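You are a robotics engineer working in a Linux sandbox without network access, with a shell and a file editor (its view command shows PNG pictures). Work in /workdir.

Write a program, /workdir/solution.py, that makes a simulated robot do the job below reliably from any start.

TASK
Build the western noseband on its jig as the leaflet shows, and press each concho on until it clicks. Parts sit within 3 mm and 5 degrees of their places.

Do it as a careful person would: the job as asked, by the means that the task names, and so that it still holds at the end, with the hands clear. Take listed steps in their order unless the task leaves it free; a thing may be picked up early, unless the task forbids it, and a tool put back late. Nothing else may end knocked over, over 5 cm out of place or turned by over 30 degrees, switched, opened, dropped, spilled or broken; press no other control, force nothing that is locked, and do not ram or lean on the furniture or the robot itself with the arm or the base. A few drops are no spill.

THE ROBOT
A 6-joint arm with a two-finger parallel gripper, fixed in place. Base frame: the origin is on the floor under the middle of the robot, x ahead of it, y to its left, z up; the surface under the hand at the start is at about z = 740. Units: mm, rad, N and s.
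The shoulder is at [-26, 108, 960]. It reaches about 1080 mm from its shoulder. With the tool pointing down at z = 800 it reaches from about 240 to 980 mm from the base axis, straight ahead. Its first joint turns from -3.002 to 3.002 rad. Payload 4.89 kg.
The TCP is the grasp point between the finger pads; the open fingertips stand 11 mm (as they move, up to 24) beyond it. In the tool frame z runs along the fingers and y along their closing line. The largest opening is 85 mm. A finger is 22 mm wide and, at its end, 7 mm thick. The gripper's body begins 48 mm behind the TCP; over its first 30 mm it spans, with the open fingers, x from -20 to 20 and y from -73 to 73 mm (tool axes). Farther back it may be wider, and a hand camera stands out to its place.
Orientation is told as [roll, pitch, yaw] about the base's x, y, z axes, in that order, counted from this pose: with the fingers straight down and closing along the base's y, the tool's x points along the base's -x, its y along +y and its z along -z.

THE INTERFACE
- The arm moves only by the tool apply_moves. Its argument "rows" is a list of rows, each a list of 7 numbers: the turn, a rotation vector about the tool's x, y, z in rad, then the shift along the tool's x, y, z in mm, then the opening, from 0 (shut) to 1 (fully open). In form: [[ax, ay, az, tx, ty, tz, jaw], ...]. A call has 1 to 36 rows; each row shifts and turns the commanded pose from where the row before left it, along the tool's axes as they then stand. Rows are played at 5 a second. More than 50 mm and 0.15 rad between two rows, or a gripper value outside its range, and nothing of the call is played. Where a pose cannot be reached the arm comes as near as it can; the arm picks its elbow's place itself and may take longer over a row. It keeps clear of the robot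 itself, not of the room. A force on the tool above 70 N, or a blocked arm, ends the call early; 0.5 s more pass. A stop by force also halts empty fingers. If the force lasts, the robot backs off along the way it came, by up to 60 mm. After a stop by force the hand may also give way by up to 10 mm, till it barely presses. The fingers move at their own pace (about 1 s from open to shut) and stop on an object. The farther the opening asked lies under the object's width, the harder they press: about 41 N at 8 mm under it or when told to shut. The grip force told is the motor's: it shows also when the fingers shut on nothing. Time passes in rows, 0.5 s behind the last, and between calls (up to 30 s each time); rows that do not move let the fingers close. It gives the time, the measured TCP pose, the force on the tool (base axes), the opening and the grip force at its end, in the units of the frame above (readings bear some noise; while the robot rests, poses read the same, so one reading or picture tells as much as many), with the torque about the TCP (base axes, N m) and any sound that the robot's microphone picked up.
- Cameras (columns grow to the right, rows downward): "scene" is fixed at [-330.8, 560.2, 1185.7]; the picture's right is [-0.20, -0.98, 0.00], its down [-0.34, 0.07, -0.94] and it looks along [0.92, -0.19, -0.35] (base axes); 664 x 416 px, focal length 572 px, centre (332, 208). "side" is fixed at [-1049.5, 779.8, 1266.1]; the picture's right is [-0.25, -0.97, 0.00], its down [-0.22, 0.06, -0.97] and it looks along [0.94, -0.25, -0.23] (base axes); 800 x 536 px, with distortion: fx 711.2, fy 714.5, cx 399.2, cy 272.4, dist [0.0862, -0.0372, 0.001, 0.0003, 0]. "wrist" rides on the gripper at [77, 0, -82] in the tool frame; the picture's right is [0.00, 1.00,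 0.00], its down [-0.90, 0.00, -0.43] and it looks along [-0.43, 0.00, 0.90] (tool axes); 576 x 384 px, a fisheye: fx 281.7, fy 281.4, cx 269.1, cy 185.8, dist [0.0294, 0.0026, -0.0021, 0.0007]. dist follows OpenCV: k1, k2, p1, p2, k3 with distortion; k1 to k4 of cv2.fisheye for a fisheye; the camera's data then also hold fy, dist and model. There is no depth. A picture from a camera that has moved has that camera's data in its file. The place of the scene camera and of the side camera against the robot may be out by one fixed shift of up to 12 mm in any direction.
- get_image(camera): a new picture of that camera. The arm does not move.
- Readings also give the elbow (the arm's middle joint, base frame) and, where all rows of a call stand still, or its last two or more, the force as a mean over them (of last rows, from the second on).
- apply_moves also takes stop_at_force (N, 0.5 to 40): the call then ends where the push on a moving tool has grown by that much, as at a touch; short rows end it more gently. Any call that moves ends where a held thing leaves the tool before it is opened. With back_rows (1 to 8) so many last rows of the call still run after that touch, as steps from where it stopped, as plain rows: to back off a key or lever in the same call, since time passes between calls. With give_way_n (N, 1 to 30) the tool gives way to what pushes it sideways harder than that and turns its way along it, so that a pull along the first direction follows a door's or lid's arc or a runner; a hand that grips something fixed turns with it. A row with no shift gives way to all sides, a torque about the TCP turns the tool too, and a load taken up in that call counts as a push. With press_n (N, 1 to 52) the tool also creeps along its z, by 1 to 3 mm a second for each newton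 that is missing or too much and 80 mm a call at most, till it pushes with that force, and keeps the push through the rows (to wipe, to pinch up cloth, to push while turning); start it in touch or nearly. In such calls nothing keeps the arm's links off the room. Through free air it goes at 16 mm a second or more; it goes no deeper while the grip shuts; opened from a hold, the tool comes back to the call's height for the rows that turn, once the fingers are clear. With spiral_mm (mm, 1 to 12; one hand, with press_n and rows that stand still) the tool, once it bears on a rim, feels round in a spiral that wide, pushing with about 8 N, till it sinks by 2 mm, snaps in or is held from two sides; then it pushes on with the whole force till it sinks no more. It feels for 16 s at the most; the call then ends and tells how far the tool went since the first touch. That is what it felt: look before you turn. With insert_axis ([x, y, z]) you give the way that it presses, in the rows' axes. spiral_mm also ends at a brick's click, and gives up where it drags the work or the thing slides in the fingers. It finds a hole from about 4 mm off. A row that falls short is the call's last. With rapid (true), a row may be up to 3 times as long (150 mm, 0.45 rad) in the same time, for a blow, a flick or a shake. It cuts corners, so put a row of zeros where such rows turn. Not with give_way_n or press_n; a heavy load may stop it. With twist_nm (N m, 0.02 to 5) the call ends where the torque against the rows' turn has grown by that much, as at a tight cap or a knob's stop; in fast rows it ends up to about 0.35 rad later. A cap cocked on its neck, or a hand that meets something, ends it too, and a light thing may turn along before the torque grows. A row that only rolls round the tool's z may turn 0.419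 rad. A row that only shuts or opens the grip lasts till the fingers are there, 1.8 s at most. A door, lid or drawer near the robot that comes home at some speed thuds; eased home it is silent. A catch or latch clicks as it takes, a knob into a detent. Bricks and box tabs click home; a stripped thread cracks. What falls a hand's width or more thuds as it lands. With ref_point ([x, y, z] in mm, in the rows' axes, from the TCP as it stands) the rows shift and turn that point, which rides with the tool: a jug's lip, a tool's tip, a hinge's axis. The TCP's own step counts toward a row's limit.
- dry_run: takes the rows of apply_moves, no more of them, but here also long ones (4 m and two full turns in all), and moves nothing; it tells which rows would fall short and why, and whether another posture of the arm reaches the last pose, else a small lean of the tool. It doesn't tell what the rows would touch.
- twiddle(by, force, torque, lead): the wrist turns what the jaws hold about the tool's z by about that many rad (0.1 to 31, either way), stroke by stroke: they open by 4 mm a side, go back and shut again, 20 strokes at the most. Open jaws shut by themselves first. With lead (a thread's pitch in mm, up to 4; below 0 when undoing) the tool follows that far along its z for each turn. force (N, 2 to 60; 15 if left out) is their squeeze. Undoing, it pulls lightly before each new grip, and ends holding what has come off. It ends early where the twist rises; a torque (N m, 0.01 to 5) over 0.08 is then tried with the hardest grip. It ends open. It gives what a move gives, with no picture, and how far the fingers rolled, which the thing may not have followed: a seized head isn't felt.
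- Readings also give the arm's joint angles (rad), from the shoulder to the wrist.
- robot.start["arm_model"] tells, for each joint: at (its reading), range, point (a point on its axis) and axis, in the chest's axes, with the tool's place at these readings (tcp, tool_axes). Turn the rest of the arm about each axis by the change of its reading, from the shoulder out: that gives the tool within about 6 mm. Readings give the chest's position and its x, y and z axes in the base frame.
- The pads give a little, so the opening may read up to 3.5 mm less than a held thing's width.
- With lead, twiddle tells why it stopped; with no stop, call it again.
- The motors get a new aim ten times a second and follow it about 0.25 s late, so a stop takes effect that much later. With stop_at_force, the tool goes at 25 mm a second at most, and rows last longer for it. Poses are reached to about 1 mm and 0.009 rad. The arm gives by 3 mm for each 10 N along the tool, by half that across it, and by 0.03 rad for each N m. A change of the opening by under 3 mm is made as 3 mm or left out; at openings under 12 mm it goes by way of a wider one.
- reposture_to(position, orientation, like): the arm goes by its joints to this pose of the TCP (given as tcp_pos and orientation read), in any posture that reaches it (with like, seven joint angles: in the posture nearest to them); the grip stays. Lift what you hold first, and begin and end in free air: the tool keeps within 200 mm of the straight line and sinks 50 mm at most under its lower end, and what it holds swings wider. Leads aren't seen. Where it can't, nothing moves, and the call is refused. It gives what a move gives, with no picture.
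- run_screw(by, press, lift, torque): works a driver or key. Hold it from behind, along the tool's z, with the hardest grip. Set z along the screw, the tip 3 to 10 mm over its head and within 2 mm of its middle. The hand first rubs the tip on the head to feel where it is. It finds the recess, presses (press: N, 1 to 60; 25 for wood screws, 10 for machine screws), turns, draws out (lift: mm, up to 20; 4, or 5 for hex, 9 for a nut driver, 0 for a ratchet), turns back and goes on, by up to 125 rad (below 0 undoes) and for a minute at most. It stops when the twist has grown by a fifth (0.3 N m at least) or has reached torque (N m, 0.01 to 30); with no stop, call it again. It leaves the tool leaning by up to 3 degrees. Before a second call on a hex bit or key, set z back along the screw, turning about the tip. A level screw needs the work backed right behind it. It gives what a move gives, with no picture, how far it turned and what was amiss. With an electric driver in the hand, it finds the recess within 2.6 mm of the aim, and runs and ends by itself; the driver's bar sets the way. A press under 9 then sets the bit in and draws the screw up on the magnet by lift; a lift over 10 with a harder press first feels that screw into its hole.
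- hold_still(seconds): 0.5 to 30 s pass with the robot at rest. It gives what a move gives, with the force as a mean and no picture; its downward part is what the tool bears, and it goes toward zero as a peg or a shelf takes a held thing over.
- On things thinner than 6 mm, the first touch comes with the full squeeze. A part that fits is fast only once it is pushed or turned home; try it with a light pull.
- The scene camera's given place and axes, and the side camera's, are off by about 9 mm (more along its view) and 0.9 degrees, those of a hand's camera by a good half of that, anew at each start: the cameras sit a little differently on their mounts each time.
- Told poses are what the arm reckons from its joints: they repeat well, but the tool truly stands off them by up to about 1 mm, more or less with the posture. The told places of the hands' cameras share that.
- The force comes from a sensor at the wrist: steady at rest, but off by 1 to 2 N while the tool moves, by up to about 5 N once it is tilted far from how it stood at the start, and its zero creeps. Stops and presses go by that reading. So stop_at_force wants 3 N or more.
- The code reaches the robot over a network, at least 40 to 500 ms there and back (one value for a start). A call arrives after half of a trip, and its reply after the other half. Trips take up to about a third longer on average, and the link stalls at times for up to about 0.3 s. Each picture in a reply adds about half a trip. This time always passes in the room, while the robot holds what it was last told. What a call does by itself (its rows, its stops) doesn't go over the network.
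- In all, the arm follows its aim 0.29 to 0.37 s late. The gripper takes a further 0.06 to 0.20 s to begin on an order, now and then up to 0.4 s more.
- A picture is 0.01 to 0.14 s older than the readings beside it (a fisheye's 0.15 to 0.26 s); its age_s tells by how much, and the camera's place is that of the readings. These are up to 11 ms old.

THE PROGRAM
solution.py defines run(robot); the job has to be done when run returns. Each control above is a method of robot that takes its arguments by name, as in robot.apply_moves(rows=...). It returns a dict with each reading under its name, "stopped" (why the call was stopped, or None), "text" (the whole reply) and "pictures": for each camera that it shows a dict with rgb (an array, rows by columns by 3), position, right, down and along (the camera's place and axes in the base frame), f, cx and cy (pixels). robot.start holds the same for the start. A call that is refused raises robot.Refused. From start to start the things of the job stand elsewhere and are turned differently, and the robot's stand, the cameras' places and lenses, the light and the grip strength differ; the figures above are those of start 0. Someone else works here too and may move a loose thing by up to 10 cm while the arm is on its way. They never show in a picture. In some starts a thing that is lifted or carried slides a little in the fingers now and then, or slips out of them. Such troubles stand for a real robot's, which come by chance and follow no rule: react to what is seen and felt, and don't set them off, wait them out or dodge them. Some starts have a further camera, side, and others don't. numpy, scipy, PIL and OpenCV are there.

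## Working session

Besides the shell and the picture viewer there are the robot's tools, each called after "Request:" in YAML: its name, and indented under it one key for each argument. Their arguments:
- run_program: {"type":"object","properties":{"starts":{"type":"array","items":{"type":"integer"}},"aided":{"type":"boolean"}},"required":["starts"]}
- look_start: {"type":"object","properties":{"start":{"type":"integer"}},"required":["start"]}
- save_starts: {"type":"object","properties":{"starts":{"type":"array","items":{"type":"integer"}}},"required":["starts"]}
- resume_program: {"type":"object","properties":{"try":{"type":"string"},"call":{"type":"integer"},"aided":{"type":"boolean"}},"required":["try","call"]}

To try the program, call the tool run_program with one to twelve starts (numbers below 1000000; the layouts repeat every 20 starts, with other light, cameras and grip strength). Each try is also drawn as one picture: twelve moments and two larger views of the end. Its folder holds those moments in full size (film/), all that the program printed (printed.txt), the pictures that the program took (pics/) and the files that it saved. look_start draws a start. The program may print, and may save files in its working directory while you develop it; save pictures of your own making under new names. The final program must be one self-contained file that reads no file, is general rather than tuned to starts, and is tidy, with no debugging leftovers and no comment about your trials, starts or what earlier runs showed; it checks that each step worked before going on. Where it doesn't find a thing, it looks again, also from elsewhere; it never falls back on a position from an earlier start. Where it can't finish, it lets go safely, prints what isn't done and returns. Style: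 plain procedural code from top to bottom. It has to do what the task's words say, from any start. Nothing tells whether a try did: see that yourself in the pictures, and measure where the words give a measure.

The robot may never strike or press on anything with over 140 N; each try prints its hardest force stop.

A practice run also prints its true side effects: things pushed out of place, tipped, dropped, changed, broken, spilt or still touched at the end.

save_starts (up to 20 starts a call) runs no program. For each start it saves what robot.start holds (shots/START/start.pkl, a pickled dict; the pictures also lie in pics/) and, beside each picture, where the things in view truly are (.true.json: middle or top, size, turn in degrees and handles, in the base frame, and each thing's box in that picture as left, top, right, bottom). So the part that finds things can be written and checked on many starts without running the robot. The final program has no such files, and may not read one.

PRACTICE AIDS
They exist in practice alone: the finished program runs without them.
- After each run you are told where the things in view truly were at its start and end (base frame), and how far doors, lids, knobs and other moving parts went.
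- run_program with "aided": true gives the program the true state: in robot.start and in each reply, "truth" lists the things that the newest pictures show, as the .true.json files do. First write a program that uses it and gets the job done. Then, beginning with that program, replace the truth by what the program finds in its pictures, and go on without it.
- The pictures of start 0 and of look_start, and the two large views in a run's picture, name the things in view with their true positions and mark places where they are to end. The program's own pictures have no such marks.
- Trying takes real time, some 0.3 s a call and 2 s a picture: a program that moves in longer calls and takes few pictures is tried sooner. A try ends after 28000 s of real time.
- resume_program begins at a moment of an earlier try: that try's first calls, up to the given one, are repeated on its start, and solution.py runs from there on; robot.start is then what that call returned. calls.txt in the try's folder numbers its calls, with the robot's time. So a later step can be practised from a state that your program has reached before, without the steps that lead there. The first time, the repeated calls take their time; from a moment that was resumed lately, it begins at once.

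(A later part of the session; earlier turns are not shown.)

```bash
cd /workdir && cat src/a_head.py src/b_shapes.py src/c_arm.py
```

```text
"""Builds the western noseband on its jig, guided by the hand camera and by touch.

Lengths are in mm and angles in rad. A pose is a pair (position, rotation matrix) in the base frame.
A part's own frame has its origin under its hole, x along the noseband and z up.
"""
from collections import namedtuple
from types import SimpleNamespace

import cv2
import numpy as np
from scipy.interpolate import CubicSpline
from scipy.ndimage import label, map_coordinates
from scipy.optimize import least_squares
from scipy.signal import fftconvolve
from scipy.spatial.transform import Rotation

UP = np.array([0.0, 0.0, 1.0])
BENCH_Z = 740.0
BOARD, STAND, JIG_HEIGHT = 9.0, 17.5, 20.0
POCKETS = (-112, -60, 0, 60, 112)
POST_LYING, FALLEN = np.radians(109), np.radians(25)
FULL_OPEN = 85.0

# The leaflet's steps: the part, its place along the jig and the height of its underside over the jig's top.
Step = namedtuple("Step", "name along height")
STEPS = [Step(name, along, height) for name, places, height in (
    ("post", POCKETS, -3), ("black strap", [0], 0), ("tan strap", [0], 3),
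    ("diamond", [0], 6), ("black rosette", [-60, 60], 6),
    ("dee clip", [-112, 112], 6), ("natural rosette", [0], 9), ("red rosette", [-60, 60], 9),
    ("star concho", [0], 12), ("silver concho", [-60, 60], 12), ("brass concho", [-112, 112], 12),
) for along in places]


class Mishap(Exception):
    """Something went wrong that another attempt may put right."""


class Trouble(Exception):
    """The job cannot go on."""


# ---------------------------------------------------------------- geometry

def turn_z(angle):
    return Rotation.from_euler("z", angle).as_matrix()


def wrap(angle, period=2 * np.pi):
    return (angle + period / 2) % period - period / 2


def yaw_of(rot):
    return np.arctan2(rot[1, 0], rot[0, 0])


def flat(angle):
    return np.array([np.cos(angle), np.sin(angle), 0.0])


def compose(pose, inner):
    return pose[0] + pose[1] @ inner[0], pose[1] @ inner[1]


def relative(pose, frame):
    return (pose[0] - frame[0]) @ frame[1], frame[1].T @ pose[1]


def lean_of(rot):
    return np.arccos(np.clip(rot[2, 2], -1, 1))


def lean_way(rot):
    return np.arctan2(rot[1, 2], rot[0, 2])


def swing(direction):
    """The least rotation that takes the vertical to a direction."""
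    axis = np.cross(UP, direction)
    return Rotation.from_rotvec(axis / (np.linalg.norm(axis) + 1e-12) * np.arccos(np.clip(direction[2], -1, 1))).as_matrix()


def tilted(lean, toward):
    return Rotation.from_rotvec(lean * flat(toward + np.pi / 2)).as_matrix()


def twist_of(rot):
    return yaw_of(swing(rot[:, 2]).T @ rot)


def nearest_yaw(yaw, period, wanted):
    return wanted + wrap(yaw - wanted, period) if period else wanted


def apart(one, other):
    return np.linalg.norm(one[:2] - other[:2])


def level_grid(centre, reach, pitch):
    steps = np.arange(-reach, reach, pitch)
    return np.stack(np.broadcast_arrays(centre[0] + steps, centre[1] + steps[:, None], centre[2]), -1)


# ---------------------------------------------------------------- shapes of the parts

def circle(radius, x=0.0, lobes=0, depth=0.0):
    angle = np.linspace(0, 2 * np.pi, 360, endpoint=False)
    radii = radius - depth * (1 - np.abs(np.cos(lobes * (angle - np.pi / 2) / 2)))
    return np.stack([x + radii * np.cos(angle), radii * np.sin(angle)], 1)


def box(x0, x1, half_width):
    return np.array([[x0, -half_width], [x1, -half_width], [x1, half_width], [x0, half_width]], float)


def star(rays, tip, valley):
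    angle = np.pi / 2 + np.arange(2 * rays) * np.pi / rays
    return np.tile([tip, valley], rays)[:, None] * np.stack([np.cos(angle), np.sin(angle)], 1)


def strap(inset):
    half_width = CubicSpline([0, 30, 60, 90, 110, 119], [37.1, 35.2, 29.7, 22.1, 16.8, 15.1], bc_type="clamped")
    x = np.linspace(0, 119, 35)
    corner = np.linspace(np.pi / 2, 0, 8)
    quarter = np.vstack([np.stack([x, half_width(x) - inset * np.hypot(1, half_width(x, 1))], 1),
                         [124.5, 7.1] + (8 - inset) * np.stack([np.cos(corner), np.sin(corner)], 1)])
    half = np.vstack([quarter[::-1], quarter[1:] * [-1, 1]])
    return np.vstack([half, -half])


def rim(outline, z, face=1, wall=1, step=1.5):
    """Points along a closed outline: place, tangent and the normals of the two faces that meet there."""
    closed = np.vstack([outline, outline[:1]])
    length = np.r_[0, np.cumsum(np.linalg.norm(np.diff(closed, axis=0), axis=1))]
    marks = np.linspace(0, length[-1], max(16, int(length[-1] / step)), endpoint=False) + step / 2
    at = lambda s: np.stack([np.interp(s % length[-1], length, closed[:, k]) for k in (0, 1)] + [z + 0 * s], 1)
    tangent = at(marks + 0.3) - at(marks - 0.3)
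    tangent /= np.linalg.norm(tangent, axis=1, keepdims=True)
    return np.stack([at(marks), tangent, 0 * tangent + face * UP, wall * np.cross(tangent, UP)], 1)


def leather(outline, step):
    """Only the silhouette of a piece of leather shows, as its top and its cut edge have one colour."""
    top, bottom = rim(outline, 3, step=step), rim(outline, 0, face=-1, step=step)
    top[:, 2] = top[:, 3] = 0.35 * UP - top[:, 3]
    return [top, bottom]


def marks(z, *outlines, step=1.0):
    return [rim(outline, z, wall=0, step=step) for outline in outlines]


def part(colour, outline, height, edges, width, period, across=np.pi / 2, grip_x=0.0):
    """period: turn after which it looks the same; across, width, grip_x: the line along which it is gripped."""
    return SimpleNamespace(colour=colour, outline=outline, size=np.linalg.norm(outline, axis=1).max(), height=height,
                           edges=np.vstack(edges), width=width, period=period, across=across, grip_x=grip_x)


def strap_part(colour, inset, stitches=()):
    holes = [circle(3, x) for x in POCKETS]
    edges = leather(strap(inset), 2) + marks(3, *holes) + marks(3, *map(strap, stitches), step=4)
    return part(colour, strap(inset), 3, edges, 74.2 - 2 * inset, np.pi)


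def rosette(colour, radius):
    outline = circle(radius, lobes=18, depth=radius / 10.5)
    edges = leather(outline, 0.8) + marks(3, circle(3), step=0.6)
    return part(colour, outline, 3, edges, 2 * radius, np.pi / 9, across=None)


def concho(colour, radius, face, pattern, period):
    edges = [rim(circle(radius), 5.5), rim(circle(radius), 0, face=-1), rim(circle(2.6), 0, face=-1, wall=0, step=0.3)]
    edges += marks(8, circle(face), pattern, step=0.8)
    return part(colour, circle(radius), 8, edges, 2 * radius, period, across=None)


RHOMBUS = np.array([[34.9, 0], [0, 28.7], [-34.9, 0], [0, -28.7]])
DEE_BLOCK = box(-13.5, 22.5, 11.5)
DEE_RING = np.vstack([[[21, -14.3]], circle(14.3, 28)[np.r_[270:360:10, 0:91:10]], [[21, 14.3]]])
DEE_GAP = np.vstack([[[23, -11.3]], circle(11.3, 28)[np.r_[270:360:10, 0:91:10]], [[23, 11.3]]])
DEE_BOW = np.vstack([DEE_RING, DEE_GAP[::-1]])
JIG_TOP = box(-143.3, 143.3, 50.3)
JIG_MARGIN = np.vstack([JIG_TOP, JIG_TOP[:1], strap(-2), strap(-2)[:1]])
PARTS = {
    "jig": part("white", JIG_MARGIN, 0, marks(0, JIG_TOP, step=2), 104, np.pi),
    "post": part("brass", circle(8), 3, [rim(circle(8), 3.2, step=0.8), rim(circle(8), 0.6, face=-1, step=0.8)],
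                 5, 0, across=None),
    "black strap": strap_part("black", 0),
    "tan strap": strap_part("tan", 1.5, stitches=(4.4, 5.8)),
    "diamond": part("teal", RHOMBUS, 3, leather(RHOMBUS, 1) + marks(3, circle(3), step=0.6), 44.3, np.pi,
                    across=np.arctan2(34.9, 28.7)),
    "black rosette": rosette("black", 21),
    "red rosette": rosette("red", 17),
    "natural rosette": rosette("wood", 20),
    "dee clip": part("grey", np.vstack([DEE_BLOCK[:2], DEE_BOW, DEE_BLOCK[2:]]), 6,
                     [rim(box(-13.1, 22.1, 11.1), 6, step=1), rim(DEE_BLOCK, 0, face=-1, step=1)]
                     + marks(6, circle(3), step=0.6) + marks(3, DEE_BOW),
                     23, 2 * np.pi, grip_x=2.0),
    "star concho": concho("grey", 15.7, 13.1, star(5, 12.9, 5.4), 2 * np.pi / 5),
    "silver concho": concho("grey", 12.2, 9.7, star(12, 9.5, 6.7), np.pi / 6),
    "brass concho": concho("brass", 9.3, 6.9, circle(4.7), 0),
}
EMPTY_JIG = np.vstack(marks(0, JIG_TOP, step=4) + marks(0, *[circle(8.25, x) for x in POCKETS], step=2))


def lathe(*profile):
    return np.vstack([np.c_[circle(radius)[::20], np.full(18, z)] for radius, z in profile])


FLANGE, SHANK = lathe((8, 0), (8, 3)), lathe((2.5, 3), (2.5, 17), (1.2, 20))


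def solids_of(name):
    """The convex pieces of a post or a concho, and the height of its middle."""
    radius = PARTS[name].size
    return ((FLANGE, SHANK), 6) if name == "post" else ([lathe((radius, 0), (radius, 5.5), (radius - 2.5, 8))], 4)


def body_of(name, pose):
    """Points on the edges of a part at a pose."""
    return pose[0] + (np.vstack([FLANGE, SHANK]) if name == "post" else PARTS[name].edges[:, 0]) @ pose[1].T


def post_edges(viewpoint):
    """The flange's rims and the shank's silhouette, as seen from a point in the post's frame."""
    sight = (viewpoint - 10 * UP) / np.linalg.norm(viewpoint - 10 * UP)
    side = np.cross(UP, sight) / (np.hypot(*sight[:2]) + 1e-9)
    top = np.cross(sight, side)
    shank = [[way * 2.4 * side + z * UP, UP, sight, sight] for z in np.arange(3.5, 18, 0.6) for way in (1, -1)]
    tip = [[19 * UP + 1.6 * (np.cos(a) * side + np.sin(a) * top), np.cos(a) * top - np.sin(a) * side, sight, sight]
           for a in np.linspace(0.2, np.pi - 0.2, 10)]
    return np.vstack([PARTS["post"].edges, shank, tip])


def edges_of(name):
    return post_edges if name == "post" else PARTS[name].edges


# ---------------------------------------------------------------- the arm

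HAND_DOWN = np.diag([-1.0, 1.0, -1.0])
arm = SimpleNamespace()


def pointing(yaw, pitch=0.0):
    """The tool's axes when it faces along yaw, its camera behind it. Pitch swings the fingers toward the camera."""
    return Rotation.from_euler("yz", [pitch, yaw]).as_matrix() @ HAND_DOWN


def heading(position):
    return np.arctan2(position[1] - arm.pivot[1], position[0] - arm.pivot[0])


def attitude(position, rot):
    """The tool's lean, as two angles in its own level axes, and its yaw within the range of the wrist."""
    yaw = nearest_yaw(twist_of(rot @ HAND_DOWN), 2 * np.pi, heading(position) - 0.2)
    return np.r_[Rotation.from_matrix(turn_z(-yaw) @ rot @ HAND_DOWN).as_rotvec()[:2], yaw]


def measured():
    rot = Rotation.from_euler("xyz", arm.reading["orientation"]).as_matrix() @ HAND_DOWN
    return np.array(arm.reading["tcp_pos"], float) + arm.bias, rot


def rows_to(position, rot, step):
    start, end = attitude(arm.position, arm.rot), attitude(position, rot)
    count = int(np.ceil(max(np.linalg.norm(position - arm.position) / step, np.linalg.norm(end - start) / 0.13, 1)))
    rows, before = [], arm.rot
    for *lean, yaw in np.linspace(start, end, count + 1)[1:]:
        after = turn_z(yaw) @ Rotation.from_rotvec([*lean, 0]).as_matrix() @ HAND_DOWN
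        turn, shift = Rotation.from_matrix(before.T @ after).as_rotvec(), (position - arm.position) / count @ before
        rows.append(np.r_[turn, shift, arm.opening / FULL_OPEN].tolist())
        before = after
    return rows


def move(position=None, rot=None, opening=None, step=40.0, rest=0, touch=None):
    """Moves in a straight line; what is left out stays as it is. Tells whether a touch of that force ended the move."""
    start = arm.position
    position, rot = start if position is None else position, arm.rot if rot is None else rot
    arm.opening = arm.opening if opening is None else min(opening, FULL_OPEN)
    rows = rows_to(position, rot, step) + rest * [[0.0] * 6 + [arm.opening / FULL_OPEN]]
    for first in range(0, len(rows), 36):
        arm.reading = arm.robot.apply_moves(rows=rows[first:first + 36], **({"stop_at_force": touch} if touch else {}))
        arm.clicked |= any(sound in arm.reading["text"] for sound in ("snap", "click"))
        if arm.reading["stopped"]:
            break
    stopped = arm.reading["stopped"] or ""
    arm.position, arm.rot = position, rot
    if touch and "force" in stopped:
        way = (position - start) / np.linalg.norm(position - start)
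        arm.position = start + way * (way @ (measured()[0] - start))
    elif stopped:
        arm.position, arm.rot = measured()
    if arm.load and ("left the tool" in stopped or arm.reading["gripper_width"] < 2):
        arm.load, arm.lost = [], arm.position
        raise Mishap("the part slipped out of the fingers")
    if "left the tool" in stopped:
        return move(position, rot, opening, step, rest, touch)
    if stopped and not touch:
        raise Mishap("the arm was stopped: " + stopped)
    return bool(stopped)


def feel_down(position, step, force, slack):
    """Sinks toward a place until something is felt. A touch more than slack above it is tried again, a little harder.

    Returns how far above the place the tool stays, or None if it felt nothing.
    """
    for push in (force, force + 2):
        if not move(position, step=step, rest=1, touch=push):
            return None
        short = measured()[0][2] - position[2]
        note("felt", short, arm.reading["force"])
        if short < slack:
            break
    return short


def settle(position, tolerance=0.4, tries=3):
    """Nudges the tool until it reads the wanted place."""
    for _ in range(tries):
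        miss = position - measured()[0]
        if np.linalg.norm(miss * [1, 1, 0.5]) < tolerance:
            return
        arm.position = position - 0.8 * miss
        move(position, rest=1)


def reachable(position, rot):
    return "fall short" not in arm.robot.dry_run(rows=rows_to(position, rot, 100.0))["text"]


def look():
    """A picture from the hand camera. Its pose also shows whether the arm fell short of where it was sent."""
    data = arm.robot.get_image(camera="wrist")["pictures"]["wrist"]
    pic = read_picture(data, arm.reading["gripper_width"], arm.load)
    position, rot = tool_pose(pic)
    arm.bias = arm.bias + 0.3 * (position - measured()[0])
    shift, turn = position - arm.position, Rotation.from_matrix(rot @ arm.rot.T)
    share = 1.0 if np.linalg.norm(shift) > 4.5 or turn.magnitude() > 0.018 else 0.15
    if share == 1: note("resync", shift, turn.magnitude() * 1000)
    arm.position, arm.rot = arm.position + share * shift, Rotation.from_rotvec(share * turn.as_rotvec()).as_matrix() @ arm.rot
    return pic


def wake(robot):
    arm.robot, arm.reading, arm.bias = robot, robot.start, np.zeros(3)
    arm.pivot = np.array(robot.start["arm_model"]["point"][0][:2])
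    arm.position, arm.rot = measured()
    arm.opening, arm.load, arm.lost, arm.clicked = FULL_OPEN, [], None, False
    eye.error, eye.cast = np.zeros(6), None
```

```bash
cd /workdir && cat src/d_vision.py
```

```text
# ---------------------------------------------------------------- the hand camera

# Log ratios of red and of blue to green, after white balance.
SWATCHES = [("bench", -0.22, -0.09), ("bench", -0.32, -0.10), ("wood", 0.13, -0.25), ("wood", 0.19, -0.38),
            ("wood", 0.24, -0.28), ("wood", 0.32, -0.38), ("tan", 0.65, -0.56), ("tan", 0.50, -0.40),
            ("red", 1.10, -0.10), ("red", 0.55, -0.03), ("teal", -0.90, 0.03), ("grey", -0.01, 0.03),
            ("grey", 0.08, 0.0), ("brass", 0.19, -0.66), ("brass", 0.30, -1.10), ("brass", 0.02, -0.45)]

MOUNT = np.array([77.0, 0.0, -82.0]), Rotation.from_euler("zy", [90, -25.5], degrees=True).as_matrix()
eye = SimpleNamespace()


def finger_reach(opening):
    """How far the fingertips stand beyond the TCP."""
    return np.sqrt(57.15 ** 2 - (opening / 2 - 6) ** 2) - 33.15


def read_picture(data, opening, load=()):
    axes = Rotation.from_matrix(np.stack([data["right"], data["down"], data["along"]], 1)).as_matrix()
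    rgb = data["rgb"].astype(np.float32)
    soft = cv2.GaussianBlur(rgb, (0, 0), 0.8)
    red, green, blue = cv2.split(soft)
    contrast = cv2.merge([soft.mean(2), 1.5 * (red - green), blue - green])
    pic = SimpleNamespace(told=(np.array(data["position"], float), axes), opening=opening, load=load, rgb=soft, colours=None,
                          contrast=contrast / (0.5 + cv2.GaussianBlur(soft.mean(2), (0, 0), 6)[..., None] / 200),
                          focal=np.array([data["f"], data.get("fy", data["f"])]),
                          centre=np.array([data["cx"], data["cy"]]), dist=np.array(data["dist"], float))
    return pic


def camera_pose(pic, error=None):
    error = eye.error if error is None else error
    position, axes = pic.told
    return position + axes @ error[:3], axes @ Rotation.from_rotvec(error[3:]).as_matrix()


def tool_pose(pic):
    rot = pic.told[1] @ MOUNT[1].T
    return pic.told[0] - rot @ MOUNT[0], rot


def project(pic, points, error=None):
    position, axes = camera_pose(pic, error)
    local = (points - position) @ axes
    radius = np.hypot(local[..., 0], local[..., 1]) + 1e-9
    angle = np.arctan2(radius, local[..., 2])
    bent = angle * np.polyval([*pic.dist[::-1], 1], np.minimum(angle, 1.4) ** 2)
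    return pic.centre + pic.focal * local[..., :2] * (bent / radius)[..., None]


def clear_view(pic, past_load=True):
    """Mask of the pixels that the hand, and what it holds, leave free."""
    mask = np.zeros(pic.rgb.shape[:2], np.uint8)
    cv2.circle(mask, tuple(pic.centre.astype(int).tolist()), int(1.05 * pic.focal[0]), 1, -1)
    position, rot = tool_pose(pic)
    tip, pad = finger_reach(pic.opening), pic.opening / 2
    finger = [(12.5, pad - 0.7, pad + 9, tip + 0.7), (12.5, pad - 0.7, pad + 18, tip - 38)]
    knuckle = [(20, pad + 1, pad + 40, tip - 33), (20, 2, 75, -56), (38, 0, 75, -66)]
    hand = [position + np.array([[sx * x, sy * y, z] for x, *ys, z in solid for y in ys for sx in (1, -1)]) @ rot.T
            for solid in (finger, knuckle) for sy in (1, -1)]
    for points in hand + [position + load @ rot.T for load in pic.load if past_load]:
        points = np.vstack([points, (points[:, None] + points[None]).reshape(-1, 3) / 2])
        cv2.fillConvexPoly(mask, cv2.convexHull(project(pic, points).round().astype(np.int32)), 0)
    mask[:2] = mask[-2:] = mask[:, :2] = mask[:, -2:] = 0
    return mask


def chroma(rgb):
    logs = np.log(rgb + 3)
    return logs[..., [0, 2]] - logs[..., 1:2], logs.mean(-1)


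def balance_white(pics, centre):
    """The bench, the largest green area round centre, tells the colour cast of the light."""
    grid = level_grid(centre, 330, 6.0)
    rgb = np.vstack([sample(pic.rgb, project(pic, grid))[steepness(pic, grid) > 0.6] for pic in pics])
    ratios = chroma(rgb[rgb[:, 1] > 40])[0]
    green = np.median(ratios[ratios[:, 0] <= np.percentile(ratios[:, 0], 25)], 0)
    for _ in range(4):
        green = np.median(ratios[np.linalg.norm(ratios - green, axis=1) < 0.08], 0)
    eye.cast = green - SWATCHES[0][1:]


def colour_map(pic, colour):
    """Which pixels of a picture show a colour."""
    if pic.colours is None:
        ratios, level = chroma(pic.rgb)
        nearest = np.argmin([((ratios - eye.cast - swatch[1:]) ** 2).sum(-1) for swatch in SWATCHES], 0)
        masks = {name: np.isin(nearest, [k for k, swatch in enumerate(SWATCHES) if swatch[0] == name])
                 for name in {swatch[0] for swatch in SWATCHES}}
        glare = masks["grey"] & (pic.rgb[..., 0] > 215) & (ratios[..., 1] < min(eye.cast[1], 0) / 2 - 0.11)
        masks["wood"], masks["grey"] = masks["wood"] | glare, masks["grey"] & ~glare
        free = clear_view(pic) > 0
        level -= np.median(np.r_[level[masks["bench"] & free] + 0.75, level[masks["wood"] & free] + 0.4, 5.0])
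        pic.colours = dict(masks, white=masks["grey"] & (level > -0.55), black=masks["grey"] & (level < -0.95),
                           ground=masks["bench"] | masks["wood"])
    return pic.colours[colour].astype(np.float32)


def sample(image, pixels):
    return cv2.remap(image, pixels.astype(np.float32), None, cv2.INTER_LINEAR)


def steepness(pic, grid):
    """The sine of the angle at which a picture looks down on each spot, or zero where it does not show it."""
    sight = camera_pose(pic)[0] - grid
    return sight[..., 2] / np.linalg.norm(sight, axis=-1) * sample(clear_view(pic), project(pic, grid))


def plan_view(pics, colours, grid):
    """Maps of colours on a level grid, each spot from the picture that sees it most steeply, and of what was seen."""
    best, maps = np.full(grid.shape[:2], 0.45), np.zeros((len(colours) + 1, *grid.shape[:2]), np.float32)
    for pic in pics:
        pixels, steep = project(pic, grid), steepness(pic, grid)
        layers = [sample(colour_map(pic, colour), pixels) for colour in colours] + [np.ones_like(maps[0])]
        maps, best = np.where(steep > best, layers, maps), np.maximum(best, steep)
    return maps


def peaks(scores, grid, centre, reach, gap):
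    """Indices of the best spots within reach of centre, at least a gap apart, the best first."""
    scores = np.where(np.abs(grid - centre).max(-1) > reach, 0, scores)
    found = []
    while scores.max() > 0.25 and len(found) < 16:
        found.append(np.unravel_index(scores.argmax(), scores.shape))
        scores[np.linalg.norm(grid - grid[found[-1]], axis=-1) < gap] = 0
    return found


def stencil(outline, yaw, pitch, half):
    """The corners of a turned outline in a small picture of it, in sixteenths of a cell."""
    return (16 * (half + outline @ turn_z(yaw)[:2, :2].T / pitch)).astype(np.int32)


def share_under(image, kernel):
    return cv2.filter2D(image, -1, (kernel / abs(kernel).sum()).astype(np.float32), borderType=cv2.BORDER_CONSTANT)


def colour_fit(shape, pics, grid, bodies, surround):
    """How well each turn of a part's body shows in its own colour, with something else all round it."""
    own, ground, seen = plan_view(pics, (shape.colour, "ground"), grid)
    outer, scores = ground if surround == "ground" else seen - own, []
    for body in bodies:
        hull = cv2.fillConvexPoly(0 * body, cv2.convexHull(cv2.findNonZero(body)), 255)
        gap = cv2.distanceTransform(255 - hull, cv2.DIST_L2, 5)
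        inside, around = (share_under(image, kernel) / np.maximum(share_under(seen, kernel), least)
                          for image, kernel, least in ((own, body, 0.8), (outer, (gap > 1.5) & (gap < 4.5), 0.6)))
        scores.append(inside * around)
    return scores


def edge_fit(shape, pics, grid, bodies):
    """How well each turn of a part's body shows by the run of its edges, whatever it lies on."""
    def grain(image):
        down, right = np.gradient(image, axis=(0, 1))
        return ((right + 1j * down) ** 2).sum(-1)

    rims = [grain(cv2.GaussianBlur(body / 255, (0, 0), 0.7)[..., None]) for body in bodies]
    scores = np.zeros((len(bodies), *grid.shape[:2]))
    for pic in pics:
        pixels = project(pic, grid)
        edge = grain(sample(pic.contrast, pixels)) * (steepness(pic, grid) > 0.6)
        edge, own = edge / (abs(edge) + 4), sample(colour_map(pic, shape.colour), pixels)
        for score, body, rim in zip(scores, bodies, rims):
            fit = fftconvolve(edge, rim[::-1, ::-1].conj() / abs(rim).sum(), "same").real
            np.maximum(score, fit * share_under(own, body), out=score)
    return scores


def spot(name, pics, centre, reach, surround="ground"):
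    """Rough poses of a kind of part with its top at the height of centre, as (score, pose), the best first.

    surround tells what it lies on: "ground" (the bench or a board), any "other" colour, or "anything" at all.
    """
    shape = PARTS[name]
    by_edge = surround == "anything" or shape.colour == "wood"
    pitch = max(1.5, shape.size / 35) if by_edge else max(1.0, shape.size / 35, min(reach / 200, shape.size / 6))
    grid, half = level_grid(centre, reach + shape.size, pitch), int(shape.size / pitch) + 7
    yaws = [0.0] if shape.across is None else np.arange(0, shape.period, max(7 / shape.size, 0.06))
    outline = circle(0.96 * shape.size) if by_edge and "rosette" in name else shape.outline
    bodies = [cv2.fillPoly(np.zeros((2 * half + 1,) * 2, np.uint8), [stencil(outline, yaw, pitch, half)], 255, shift=4)
              for yaw in yaws]
    scores = edge_fit(shape, pics, grid, bodies) if by_edge else colour_fit(shape, pics, grid, bodies, surround)
    best, which = np.max(scores, 0), np.argmax(scores, 0)
    return [(best[index], (grid[index] - shape.height * UP, turn_z(yaws[which[index]])))
            for index in peaks(best, grid, centre, reach, shape.size + 8)]


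def triangulate(pics, points):
    """Where the lines of sight meet that run from each picture's camera through its point."""
    normal, pull = np.zeros((3, 3)), np.zeros(3)
    for pic, point in zip(pics, points):
        sight = point - camera_pose(pic)[0]
        across = np.eye(3) - np.outer(sight, sight) / (sight @ sight)
        normal, pull = normal + across, pull + across @ point
    return np.linalg.solve(normal, pull)


def spot_tumbled(name, pics, near):
    """Rough poses of a post or a concho near a pose, whether it stands, leans or lies, the best first."""
    solids, middle = solids_of(name)
    centre = near[0] + middle * near[1][:, 2]
    grid = np.vstack([level_grid(centre + z * UP, 17, 1.0) for z in range(-16, 26)])
    leans = ((0, 1), (0.4, 6), (0.75, 12)) + (((1.3, 14), (1.9, 18)) if name == "post" else ((np.pi / 2, 18),))
    rots = [tilted(lean, toward) for lean, count in leans for toward in np.arange(count) * 2 * np.pi / count]
    scores = np.zeros((len(rots), *grid.shape[:2]))
    for pic in pics:
        focus = project(pic, centre)
        crop = lambda image: cv2.getRectSubPix(image, (281, 281), tuple(focus.tolist()))
        shine = np.maximum(colour_map(pic, PARTS[name].colour), 0.5 * colour_map(pic, "white"))
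        shine, pixels = crop(shine * clear_view(pic)), project(pic, grid) - focus + 140
        for score, rot in zip(scores, rots):
            body = np.zeros((91, 91), np.uint8)
            for solid in solids:
                corners = project(pic, centre + (solid - middle * UP) @ rot.T) - focus + 45
                cv2.fillConvexPoly(body, cv2.convexHull((16 * corners).astype(np.int32)), 1, shift=4)
            ring = cv2.dilate(body, np.ones((11, 11))) - body
            score += sample(cv2.filter2D(shine, -1, body / body.sum() - ring / ring.sum()), pixels)
    scores = scores.reshape(len(rots), -1)
    sides = [np.eye(3)] if name == "post" else [np.eye(3), tilted(np.pi, 0)]
    return [(grid.reshape(-1, 3)[scores[k].argmax()] - middle * (rots[k] @ side)[:, 2], rots[k] @ side)
            for k in dict.fromkeys([*np.argsort(-scores.max(1))[:3], 0]) if k == 0 or scores[k].max() > 0.25 * len(pics)
            for side in sides]


def colour_share(pic, name, pose):
    """How much of a part's top face, where it would be seen, has the part's colour."""
    shape = PARTS[name]
    points = np.vstack([np.c_[shape.outline * scale, np.full(len(shape.outline), shape.height)] for scale in (0.5, 0.8)])
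    points = np.vstack([points, SHANK * [0.3, 0.3, 0.8]]) if name == "post" else points
    pixels = project(pic, pose[0] + points @ pose[1].T)[None]
    shown = sample(clear_view(pic, False), pixels)
    return (shown * sample(colour_map(pic, shape.colour), pixels)).sum() / max(shown.sum(), 1)


def edges_in(pic, edges, pose, error=None):
    """Where a model's edges fall in a picture: pixels, normals there, and which edges face the camera."""
    position, rot = pose
    viewpoint = (camera_pose(pic, error)[0] - position) @ rot
    if callable(edges):
        edges = edges(viewpoint)
    sight = viewpoint - edges[:, 0]
    sight /= np.linalg.norm(sight, axis=1, keepdims=True)
    facing = np.maximum((sight * edges[:, 2]).sum(1), (sight * edges[:, 3]).sum(1)) > 0.15
    pixels, ahead = project(pic, position + np.stack([edges[:, 0], edges[:, 0] + 0.1 * edges[:, 1]]) @ rot.T, error)
    along = (ahead - pixels) / (np.linalg.norm(ahead - pixels, axis=1, keepdims=True) + 1e-9)
    return pixels, along[:, ::-1] * [1, -1], facing


def edge_candidates(pic, pixels, normals, span):
    """The strongest colour edges across each model point: their offsets in pixels and strengths from 0 to 1."""
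    offsets = np.arange(-span, span + 0.1, 0.5)
    at = (pixels[:, None] + normals[:, None] * offsets[:, None]).astype(np.float32)
    profile = cv2.remap(pic.contrast, at, None, cv2.INTER_CUBIC, borderMode=cv2.BORDER_REPLICATE)
    slope = np.linalg.norm(profile[:, 2:] - profile[:, :-2], axis=-1)
    left, middle, right = slope[:, :-2], slope[:, 1:-1], slope[:, 2:]
    crests = np.where((middle > left) & (middle >= right), middle, 0)
    places = offsets[2:-2] + 0.25 * (right - left) / np.maximum(2 * middle - left - right, 1e-6)
    order = np.argsort(-crests, 1)[:, :5]
    crests = np.take_along_axis(crests, order, 1)
    return np.take_along_axis(places, order, 1), crests ** 2 / (crests ** 2 + 5.0 ** 2)


def match_edges(pics, masks, outline_at, spread):
    """Finds the parameters, within about their spread of zero, that lay a model's edges on those in the pictures.

    outline_at(pic, parameters) gives what edges_in gives. Returns the parameters and, for each
    picture, the share of the model's edges that were found.
    """
    free = np.diag(spread)[:, np.asarray(spread) > 0]
    state = np.zeros(free.shape[1])
    for wide in (True, False, False):
        slopes, places, strengths, owner = [], [], [], []
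        for k, (pic, mask) in enumerate(zip(pics, masks)):
            pixels, normals, shown = outline_at(pic, free @ state)
            shown &= map_coordinates(mask, pixels.T[::-1], order=0) > 0
            if not shown.any():
                continue
            moved = [outline_at(pic, free @ (state + step))[0] - pixels for step in 0.01 * np.eye(len(state))]
            slopes.append(np.einsum("kij,ij->ik", moved, normals)[shown] / 0.01)
            span = np.clip(2.2 * np.linalg.norm(slopes[-1], axis=1).max(), 5, 40) if wide else 4
            place, strength = edge_candidates(pic, pixels[shown], normals[shown], span)
            places.append(place), strengths.append(strength), owner.append(np.full(len(place), k))
        if not slopes:
            return free @ state, np.zeros(len(pics))
        slopes, places, strengths, owner = map(np.concatenate, (slopes, places, strengths, owner))

        def agree(trials, blur):
            misses = places - (trials @ slopes.T)[..., None]
            weights = strengths * np.exp(-0.5 * (misses / blur) ** 2)
            pick = weights.argmax(-1)[..., None]
            return np.take_along_axis(weights, pick, -1)[..., 0], np.take_along_axis(misses, pick, -1)[..., 0]

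        trials, blurs = np.zeros((1, len(state))), [1.0, 0.8, 0.7]
        if wide:
            coarse = max(1.5, 0.4 * np.linalg.norm(slopes, axis=1).mean())
            trials = np.vstack([trials, 0.8 * np.random.default_rng(0).normal(size=(300, len(state)))])
            trials = trials[np.r_[0, np.argsort(-agree(trials, coarse)[0].sum(1))[:15]]]
            blurs = np.geomspace(coarse, 0.8, 10)
        for blur in blurs:
            weights, misses = agree(trials, blur)
            normal = np.einsum("ti,ij,ik->tjk", weights, slopes, slopes, optimize=True) + 4 * np.eye(len(state))
            pull = (weights * misses) @ slopes - 4 * (state + trials)
            trials = trials + np.linalg.solve(normal, pull[..., None])[..., 0]
        weights = agree(trials, 0.8)[0]
        best = (weights.sum(1) - 2 * ((state + trials) ** 2).sum(1)).argmax()
        state = state + trials[best]
    return free @ state, np.array([weights[best][owner == k].sum() / max(30, (owner == k).sum()) for k in range(len(pics))])


def shifted(pose, change, axes=np.eye(3)):
    return pose[0] + axes @ change[:3], Rotation.from_rotvec(axes @ change[3:6]).as_matrix() @ pose[1]


def fit_pose(pics, edges, pose, spread, axes=np.eye(3), past_load=True):
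    """Refines a pose; spread tells how far it may be off along and about the given axes."""
    outline_at = lambda pic, change: edges_in(pic, edges, shifted(pose, change, axes))
    change, support = match_edges(pics, [clear_view(pic, past_load) for pic in pics], outline_at, spread)
    return shifted(pose, change, axes), support
```

```bash
cd /workdir && cat src/e_find.py
```

```text
# ---------------------------------------------------------------- finding the jig and the parts

WORK_CENTRE, WORK_REACH = (560.0, 420.0), 520.0
# The yaw, counted from straight away from the base, at which the wrist stays high when the hand lies low.
LOW_YAW = -1.8
# The share of a part's edges that has to show: more where other things look like it, less where its edges are faint.
LEAST_SUPPORT = {"black rosette": 0.55, "red rosette": 0.55, "star concho": 0.48, "silver concho": 0.48,
                 "dee clip": 0.46, "natural rosette": 0.33}
job = SimpleNamespace()


def travel(position, rot=None, opening=None, rest=2):
    """Rises clear of everything on the bench, then goes to a place."""
    if arm.position[2] < job.bench + 66:
        move(np.r_[arm.position[:2], job.bench + 70], step=20)
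    move(position, rot, opening, rest=rest)


def look_at(point, yaw, height, opening=None):
    """A picture with the tool at a height over the bench, as nearly above a point as the arm reaches."""
    excess = max(0, apart(point, arm.pivot) - 930 + height / 4)
    travel(np.r_[point[:2], job.bench + height] - excess * flat(heading(point)), pointing(yaw), opening)
    return look()


def sweep(turn=0.0):
    """Pictures of the whole work area from well above it."""
    return [look_at(np.r_[arm.pivot, 0] + radius * flat(bearing), bearing, 200)
            for radius, bearings in ((560, (72, 50, 28, 6)), (780, (8, 26, 44, 62)))
            for bearing in np.radians(bearings) + turn]


def spot_jig(pics):
    found = spot("jig", pics, np.r_[WORK_CENTRE, job.bench + JIG_HEIGHT], WORK_REACH)
    return found[0][1] if found and found[0][0] > 0.55 else None


def calibrate(rough):
    """Finds how the hand camera really sits by looking at the jig from several sides. Returns the jig's pose, or None."""
    views = []
    for turn, pitch, distance in ((0, 0, 150), (-90, 0, 130), (-90, 20, 70), (0, -20, 80), (0, 25, 70),
                                  (90, 0, 80), (90, 0, 140)):
        rot = pointing(heading(rough[0]) + np.radians(turn), np.radians(pitch))
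        move(rough[0] - distance * rot[:, 2], rot, rest=2)
        pic = look()
        seen, support = fit_pose([pic], EMPTY_JIG, rough, [9, 9, 8, 0.015, 0.015, 0.04])
        if support[0] < 0.5:
            return None
        pixels, normals, shown = edges_in(pic, EMPTY_JIG, seen)
        shown &= sample(clear_view(pic), pixels[None])[0] > 0
        views.append((pic, EMPTY_JIG[shown, 0], pixels[shown], normals[shown]))
    jig_at = lambda guess: shifted(rough, np.r_[guess[:3], 0, 0, guess[3]])

    def misses(guess):
        position, rot = jig_at(guess)
        return np.concatenate([((project(pic, position + points @ rot.T, guess[4:]) - pixels) * normals).sum(1)
                               for pic, points, pixels, normals in views])

    guess = least_squares(misses, np.r_[0, 0, 0, 0, eye.error], x_scale="jac", loss="soft_l1").x
    pics = [view[0] for view in views]
    outline_at = lambda pic, change: edges_in(pic, EMPTY_JIG, jig_at(guess + change), (guess + change)[4:])
    change, support = match_edges(pics, [clear_view(pic) for pic in pics], outline_at,
                                  [1.5, 1.5, 1.5, 0.005, 1.5, 1.5, 1.5, 0.008, 0.008, 0.008])
    note("calibration", np.std(misses(guess)), (guess + change)[4:7], support)
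    if support.min() < 0.6:
        return None
    eye.error = (guess + change)[4:]
    return jig_at(guess + change)


def find_front():
    """Turns the jig's frame so that its y axis points away from the side with the label. Tells whether it could."""
    position, rot = job.jig
    rot = rot if rot[:, 1] @ flat(heading(position)) > 0 else rot @ turn_z(np.pi)
    pic = look_at(position - 70 * rot[:, 1], yaw_of(rot) + np.pi / 2, 85)
    if not jig_is_still(pic):
        return False
    along, down = np.meshgrid(np.arange(-120, 121, 1), np.arange(-13, -6))
    level = sample(pic.rgb.mean(2), project(pic, position + np.stack([along, 0 * along - 52, down], -1) @ rot.T))
    lettering = np.abs(level[:, 3:] - level[:, :-3]).mean(0)
    contrast = lettering[abs(along[0, 3:]) < 35].mean() / lettering[abs(along[0, 3:]) > 60].mean()
    note("front", contrast)
    job.jig = position, rot if contrast > 2 else rot @ turn_z(np.pi)
    return True


def over_jig(points, margin=0.0):
    """Which points lie above or below the jig's top, widened by a margin."""
    return (abs((points - job.jig[0]) @ job.jig[1])[..., :2] < JIG_TOP[2] + margin).all(-1)


def map_areas():
    """Marks the bare ground, and where the hand may come low: away from the bench's ends and from the leaflet."""
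    grid = level_grid(np.r_[WORK_CENTRE, job.bench], WORK_REACH + 100, 5.0)
    bench, ground, white, _ = plan_view(job.pics, ("bench", "ground", "white"), grid)
    distance_to = lambda mask: 5 * cv2.distanceTransform(np.uint8(~mask), cv2.DIST_L2, 5)
    hull = lambda cells: cv2.fillConvexPoly(0 * bench, cv2.convexHull(np.int32(cells)[:, ::-1]), 1) > 0
    green = np.argwhere(cv2.blur(bench, (7, 7)) > 0.8)
    with_robot = hull(np.vstack([green, (arm.pivot - grid[0, 0, :2])[::-1] / 5]))
    patches = label(cv2.blur(white * hull(green) * ~over_jig(grid, 15), (11, 11)) > 0.3)[0]
    leaflet = np.argwhere(patches == 1 + np.bincount(patches.ravel(), minlength=2)[1:].argmax())
    free = (distance_to(hull(green)) < 20) & (distance_to(~with_robot) > 25)
    job.free_area = grid[over_jig(grid, 5) | (free & (distance_to(hull(leaflet)) > 10) if len(leaflet) else free)]
    job.bare_area = grid[cv2.blur(np.maximum(ground, over_jig(grid, 15)), (5, 5)) * ~over_jig(grid) > 0.9]


def lies_in(area, position):
    return np.linalg.norm((area - position)[:, :2], axis=1).min() < 5


def without_jig(pics):
    """The pictures with the jig's top masked, so that a grey part beside it stands out."""
    top = np.c_[np.linspace(JIG_TOP, np.roll(JIG_TOP, 1, 0), 6).reshape(-1, 2) * [1.01, 1.03], np.zeros(24)]
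    in_tool = [relative(job.jig, tool_pose(pic)) for pic in pics]
    return [SimpleNamespace(**dict(vars(pic), load=[position + top @ rot.T])) for pic, (position, rot) in zip(pics, in_tool)]


def survey():
    """Looks over the bench, calibrates the camera and finds the jig."""
    for turn in (0.0, 0.1, -0.1, 0.0):
        job.pics, job.leads = sweep(turn), {}
        balance_white(job.pics, np.r_[WORK_CENTRE, job.bench])
        rough = spot_jig(job.pics)
        job.jig = rough and calibrate(rough)
        if job.jig:
            job.bench = job.jig[0][2] - JIG_HEIGHT
            if find_front():
                map_areas()
                return
    raise Trouble("the jig was not found")


def jig_is_still(pic):
    """Tells whether the jig shows where it is known to stand, and follows it if it has only been nudged."""
    jig, support = fit_pose([pic], PARTS["jig"].edges, job.jig, [1.5, 1.5, 0, 0, 0, 0.008])
    shift, turn = relative(jig, job.jig)
    note("jig", shift, np.degrees(yaw_of(turn)), support)
    if support[0] < 0.55 or abs(shift[0]) > 2.6 or abs(shift[1]) + 112 * abs(yaw_of(turn)) > 2.0:
        return False
    job.jig = compose(job.jig, (0.25 * shift, turn_z(0.25 * yaw_of(turn))))
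    return True


def find_jig_again():
    for turn in (None, 0.0, 0.1):
        across = nearest_yaw(yaw_of(job.jig[1]) + np.pi / 2, np.pi, heading(job.jig[0]))
        pics = sweep(turn) if turn is not None else [look_at(job.jig[0] + shift * flat(across), across, 200, FULL_OPEN)
                                                     for shift in (-50, 50)]
        rough = spot_jig(pics)
        if rough:
            rough = rough[0], turn_z(nearest_yaw(yaw_of(rough[1]), np.pi, yaw_of(job.jig[1])))
            pics = [look_at(rough[0] + shift * rough[1][:, 0], across, 130) for shift in (-70, 70)]
            jig, support = fit_pose(pics, PARTS["jig"].edges, rough, [4, 4, 0, 0, 0, 0.04])
            note("jig again", jig[0], np.degrees(yaw_of(jig[1])), support)
            if support.min() > 0.55:
                job.jig = jig
                return
    raise Trouble("the jig was moved and not found again")


def seat_of(step):
    outward = np.pi if step.name == "dee clip" and step.along < 0 else 0
    return compose(job.jig, (np.array([step.along, 0.0, step.height]), turn_z(outward)))


def is_built_in(name, position, within):
    """Whether what shows at a place is a part of like colour that sits on the jig, away from the seat being filled."""
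    return any(PARTS[step.name].colour == PARTS[name].colour and apart(seat_of(step)[0], position) < within
               for step in job.done if step.along != job.step.along)


def candidates(name, pics, centre, reach, on_ground):
    """The loose parts of a kind that seem to show in pictures taken from well above, as (score, rough pose).

    What has turned up on ground that was bare at first is likelier to be a part than one of their stands.
    """
    shape = PARTS[name]
    centre = np.r_[centre[:2], job.bench + (BOARD if name == "post" else STAND) + shape.height]
    masked = without_jig(pics) if shape.colour == "grey" else pics
    found = spot(name, masked, centre, reach)
    if shape.colour != "wood":
        found += [hit for pic in masked if shape.across is None for hit in spot(name, [pic], centre, reach)]
        found += [hit for surround in ("other", "anything") if not on_ground
                  for hit in spot(name, pics, centre + 8 * UP, reach, surround)]
        found = [(score * (1 + 0.7 * lies_in(job.bare_area, pose[0])), pose) for score, pose in found]
    kept = []
    for score, pose in sorted(found, key=lambda hit: -hit[0]):
        is_new = all(apart(pose[0], other[0]) > shape.size + 8 for _, other in kept)
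        if is_new and lies_in(job.free_area, pose[0]) and not is_built_in(name, pose[0], 9 if job.strictness == 1 else 0):
            kept.append((score, pose))
    note("candidates", name, [(round(float(s), 2), *p[0][:2].astype(int).tolist()) for s, p in kept[:9]])
    return [hit for hit in kept[:12] if hit[0] > 0.45 * min(1, kept[0][0])]


def guesses(name, pics, rough, surround="other"):
    """Poses from which to start fitting a part that should lie level near a rough pose."""
    shape = PARTS[name]
    poses, top = [rough], rough[0] + shape.height * UP
    for _ in range(2):
        hits = [hit for pic in pics for hit in spot(name, [pic], top, 22, surround)[:1]]
        if len(hits) < len(pics):
            break
        top = triangulate(pics, [pose[0] + shape.height * UP for _, pose in hits])
        poses[1:] = [(top - shape.height * UP, max(hits, key=lambda hit: hit[0])[1][1] if shape.across else rough[1])]
    return poses


def best_fit(name, pics, starts):
    """The pose that suits the pictures best, and how well it does in the poorer of them."""
    shape = PARTS[name]
    turn = 0.06 if shape.across else shape.period / 6
    twists = np.arange(3) * shape.period / 3 if shape.period and not shape.across else [0]
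    fits = []
    for position, rot in starts:
        for lean in (0.0, min(0.12, 8 / shape.size)) if abs(rot[2, 2]) > 0.999 else (0.12,):
            for twist in twists:
                pose, support = fit_pose(pics, edges_of(name), (position, rot @ turn_z(twist)), [2, 2, 2, lean, lean, turn], rot)
                resting = lean == 0 or (name == "post" and abs(lean_of(pose[1]) - POST_LYING) < 0.1)
                fits.append((support.mean() + 0.08 * resting, support.min(), pose))
    _, support, pose = max(fits, key=lambda fit: fit[0])
    return pose, support


def fit_any_way(name, pics, rough):
    """The best pose of a part near a rough pose, and its support. If it does not lie level, other ways are tried."""
    shape = PARTS[name]
    masked = without_jig(pics) if shape.colour == "grey" and not over_jig(rough[0], -8) else pics
    if name == "post":
        return best_fit(name, pics, [rough] + spot_tumbled(name, pics, rough))
    pose, support = best_fit(name, pics, guesses(name, masked, rough))
    if support < 0.5:
        pose, support = best_fit(name, pics, guesses(name, pics, pose, "anything") + guesses(name, pics, rough, "anything"))
    if support < 0.5 and "concho" in name:
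        return best_fit(name, pics, [pose] + spot_tumbled(name, masked, rough))
    if support < 0.55 and max(colour_share(pic, name, pose) for pic in pics) > 0.3:
        top = guesses(name, masked, pose)[-1][0] + shape.height * UP
        rots = [tilted(lean / max(1, shape.size / 45), toward) @ turn_z(twist_of(pose[1]))
                for lean, count in ((0.25, 6), (0.55, 8), (0.85, 10)) for toward in np.arange(count) * 2 * np.pi / count]
        return best_fit(name, pics, [pose] + [(top - shape.height * rot[:, 2], rot) for rot in rots])
    return pose, support


def locate(name, pics, rough):
    """The pose of a part that shows near a rough pose in two pictures, or None."""
    pose, support = fit_any_way(name, pics, rough)
    colour = max(colour_share(pic, name, pose) for pic in pics)
    note("examine", name, pose and (pose[0], round(np.degrees(twist_of(pose[1])), 1), round(np.degrees(lean_of(pose[1])), 1)), support, colour)
    strictness = 0.72 if lies_in(job.bare_area, pose[0]) and PARTS[name].colour in ("grey", "black") else job.strictness
    if support < strictness * LEAST_SUPPORT.get(name, 0.42) or colour < 0.4 * strictness or is_built_in(name, pose[0], 5):
        return None
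    body = body_of(name, pose)
    if (body[:, 2] < job.bench - 4 + (JIG_HEIGHT - 2) * over_jig(body, -3)).any():
        return None
    if name == "post":
        lookalike = guesses("brass concho", pics, (pose[0] + 6 * pose[1][:, 2] - 4 * UP, np.eye(3)))
        if best_fit("brass concho", pics, lookalike)[1] > max(support, 0.52):
            return None
    return pose


def beside(yaw, position):
    """A yaw that gives a second view of a place, on the side that is easier for the wrist."""
    return yaw + np.radians(75) * (1 if wrap(heading(position) - yaw) > 0 else -1)


def examine(name, rough, yaws):
    """Looks at a part closely along two yaws. Returns its pose, or None if it is not there."""
    shape = PARTS[name]
    height, opening = (130, FULL_OPEN) if shape.size > 100 else (72, max(50, shape.width + 30))
    return locate(name, [look_at(rough[0] - 35 * (name == "post") * flat(yaw), yaw, height, opening) for yaw in yaws], rough)


def leads_round(name, point):
    """Rough poses of a kind of part in new pictures of the surroundings of a point, the likeliest first."""
    pics = [look_at(point + shift * flat(heading(point)), heading(point), 190, FULL_OPEN) for shift in (-20, 60)]
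    found = candidates(name, pics, point, 170, on_ground=not over_jig(point, 170))
    found.sort(key=lambda hit: apart(hit[1][0], point) / 250 - hit[0])
    return [pose for _, pose in found[:5]]


def leads(name, near):
    """Rough poses worth a close look: those round a place or known from before, then from new looks all over."""
    if near is not None:
        yield from leads_round(name, near)
    for turn in (None, 0.0, 0.1, -0.1):
        if turn is not None:
            move(opening=FULL_OPEN)
            job.pics, job.leads, job.strictness = sweep(turn), {}, 0.8 if turn else 1.0
        if name not in job.leads:
            job.leads[name] = [pose for _, pose in candidates(name, job.pics, WORK_CENTRE, WORK_REACH, not turn)]
            if name == "post":
                job.leads[name].sort(key=lambda pose: -heading(pose[0]))
        known = job.leads[name]
        known.sort(key=lambda rough: any(apart(rough[0], place) < 18 for place in job.emptied))
        for rank in range(len(known)):
            rough = known.pop(0)
            yield rough
            if turn is None and rank == 0:
                yield from leads_round(name, rough[0])


def find(step, near=None):
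    """The pose of a loose part for a step."""
    for rough in leads(step.name, near):
        yaw = grip_yaw(step, rough)
        pose = examine(step.name, rough, (beside(yaw, rough[0]), yaw))
        if pose:
            job.emptied += [] if lies_in(job.bare_area, pose[0]) else [pose[0]]
            return pose
    raise Trouble(f"no {step.name} was found")


def clear_spot():
    """A place on a board or the bench where a part can be set down with the hand lying low beside it."""
    bearings = heading(job.jig[0]) + np.array([-0.3, 0.0, 0.3, 0.6])
    pics = [look_at(np.r_[arm.pivot, 0] + 620 * flat(bearing), bearing, 200, FULL_OPEN) for bearing in bearings]
    grid = level_grid(np.r_[job.jig[0][:2], job.bench + BOARD / 2], 500, 4.0)
    bench, wood, _ = plan_view(pics, ("bench", "wood"), grid) > 0.5
    for score, pose in spot("natural rosette", pics, np.r_[job.jig[0][:2], job.bench + STAND + 3], 500):
        wood &= (score < 0.55) | (np.linalg.norm(grid - pose[0], axis=-1) > 35)
    room = lambda mask: 4 * cv2.distanceTransform(cv2.medianBlur(mask.astype(np.uint8), 3), cv2.DIST_L2, 5)
    east, north = np.moveaxis(grid[..., :2] - arm.pivot, -1, 0)
    back = np.arctan2(north, east) + LOW_YAW
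    cells = (grid[..., :2] - grid[0, 0, :2]) / 4
    under_hand = [sample(room(bench | wood), cells + far / 4 * np.dstack([np.cos(back), np.sin(back)])) for far in (60, 100, 140, 180)]
    score = np.minimum(np.maximum(room(bench), room(wood)), np.min(under_hand, 0) + 10 + 15 * wood)
    score[abs(np.hypot(east, north) - 600) > 90] = 0
    index = np.unravel_index(score.argmax(), score.shape)
    note("clear spot", grid[index], score[index], wood[index])
    return np.r_[grid[index][:2], job.bench + BOARD * wood[index]]
```

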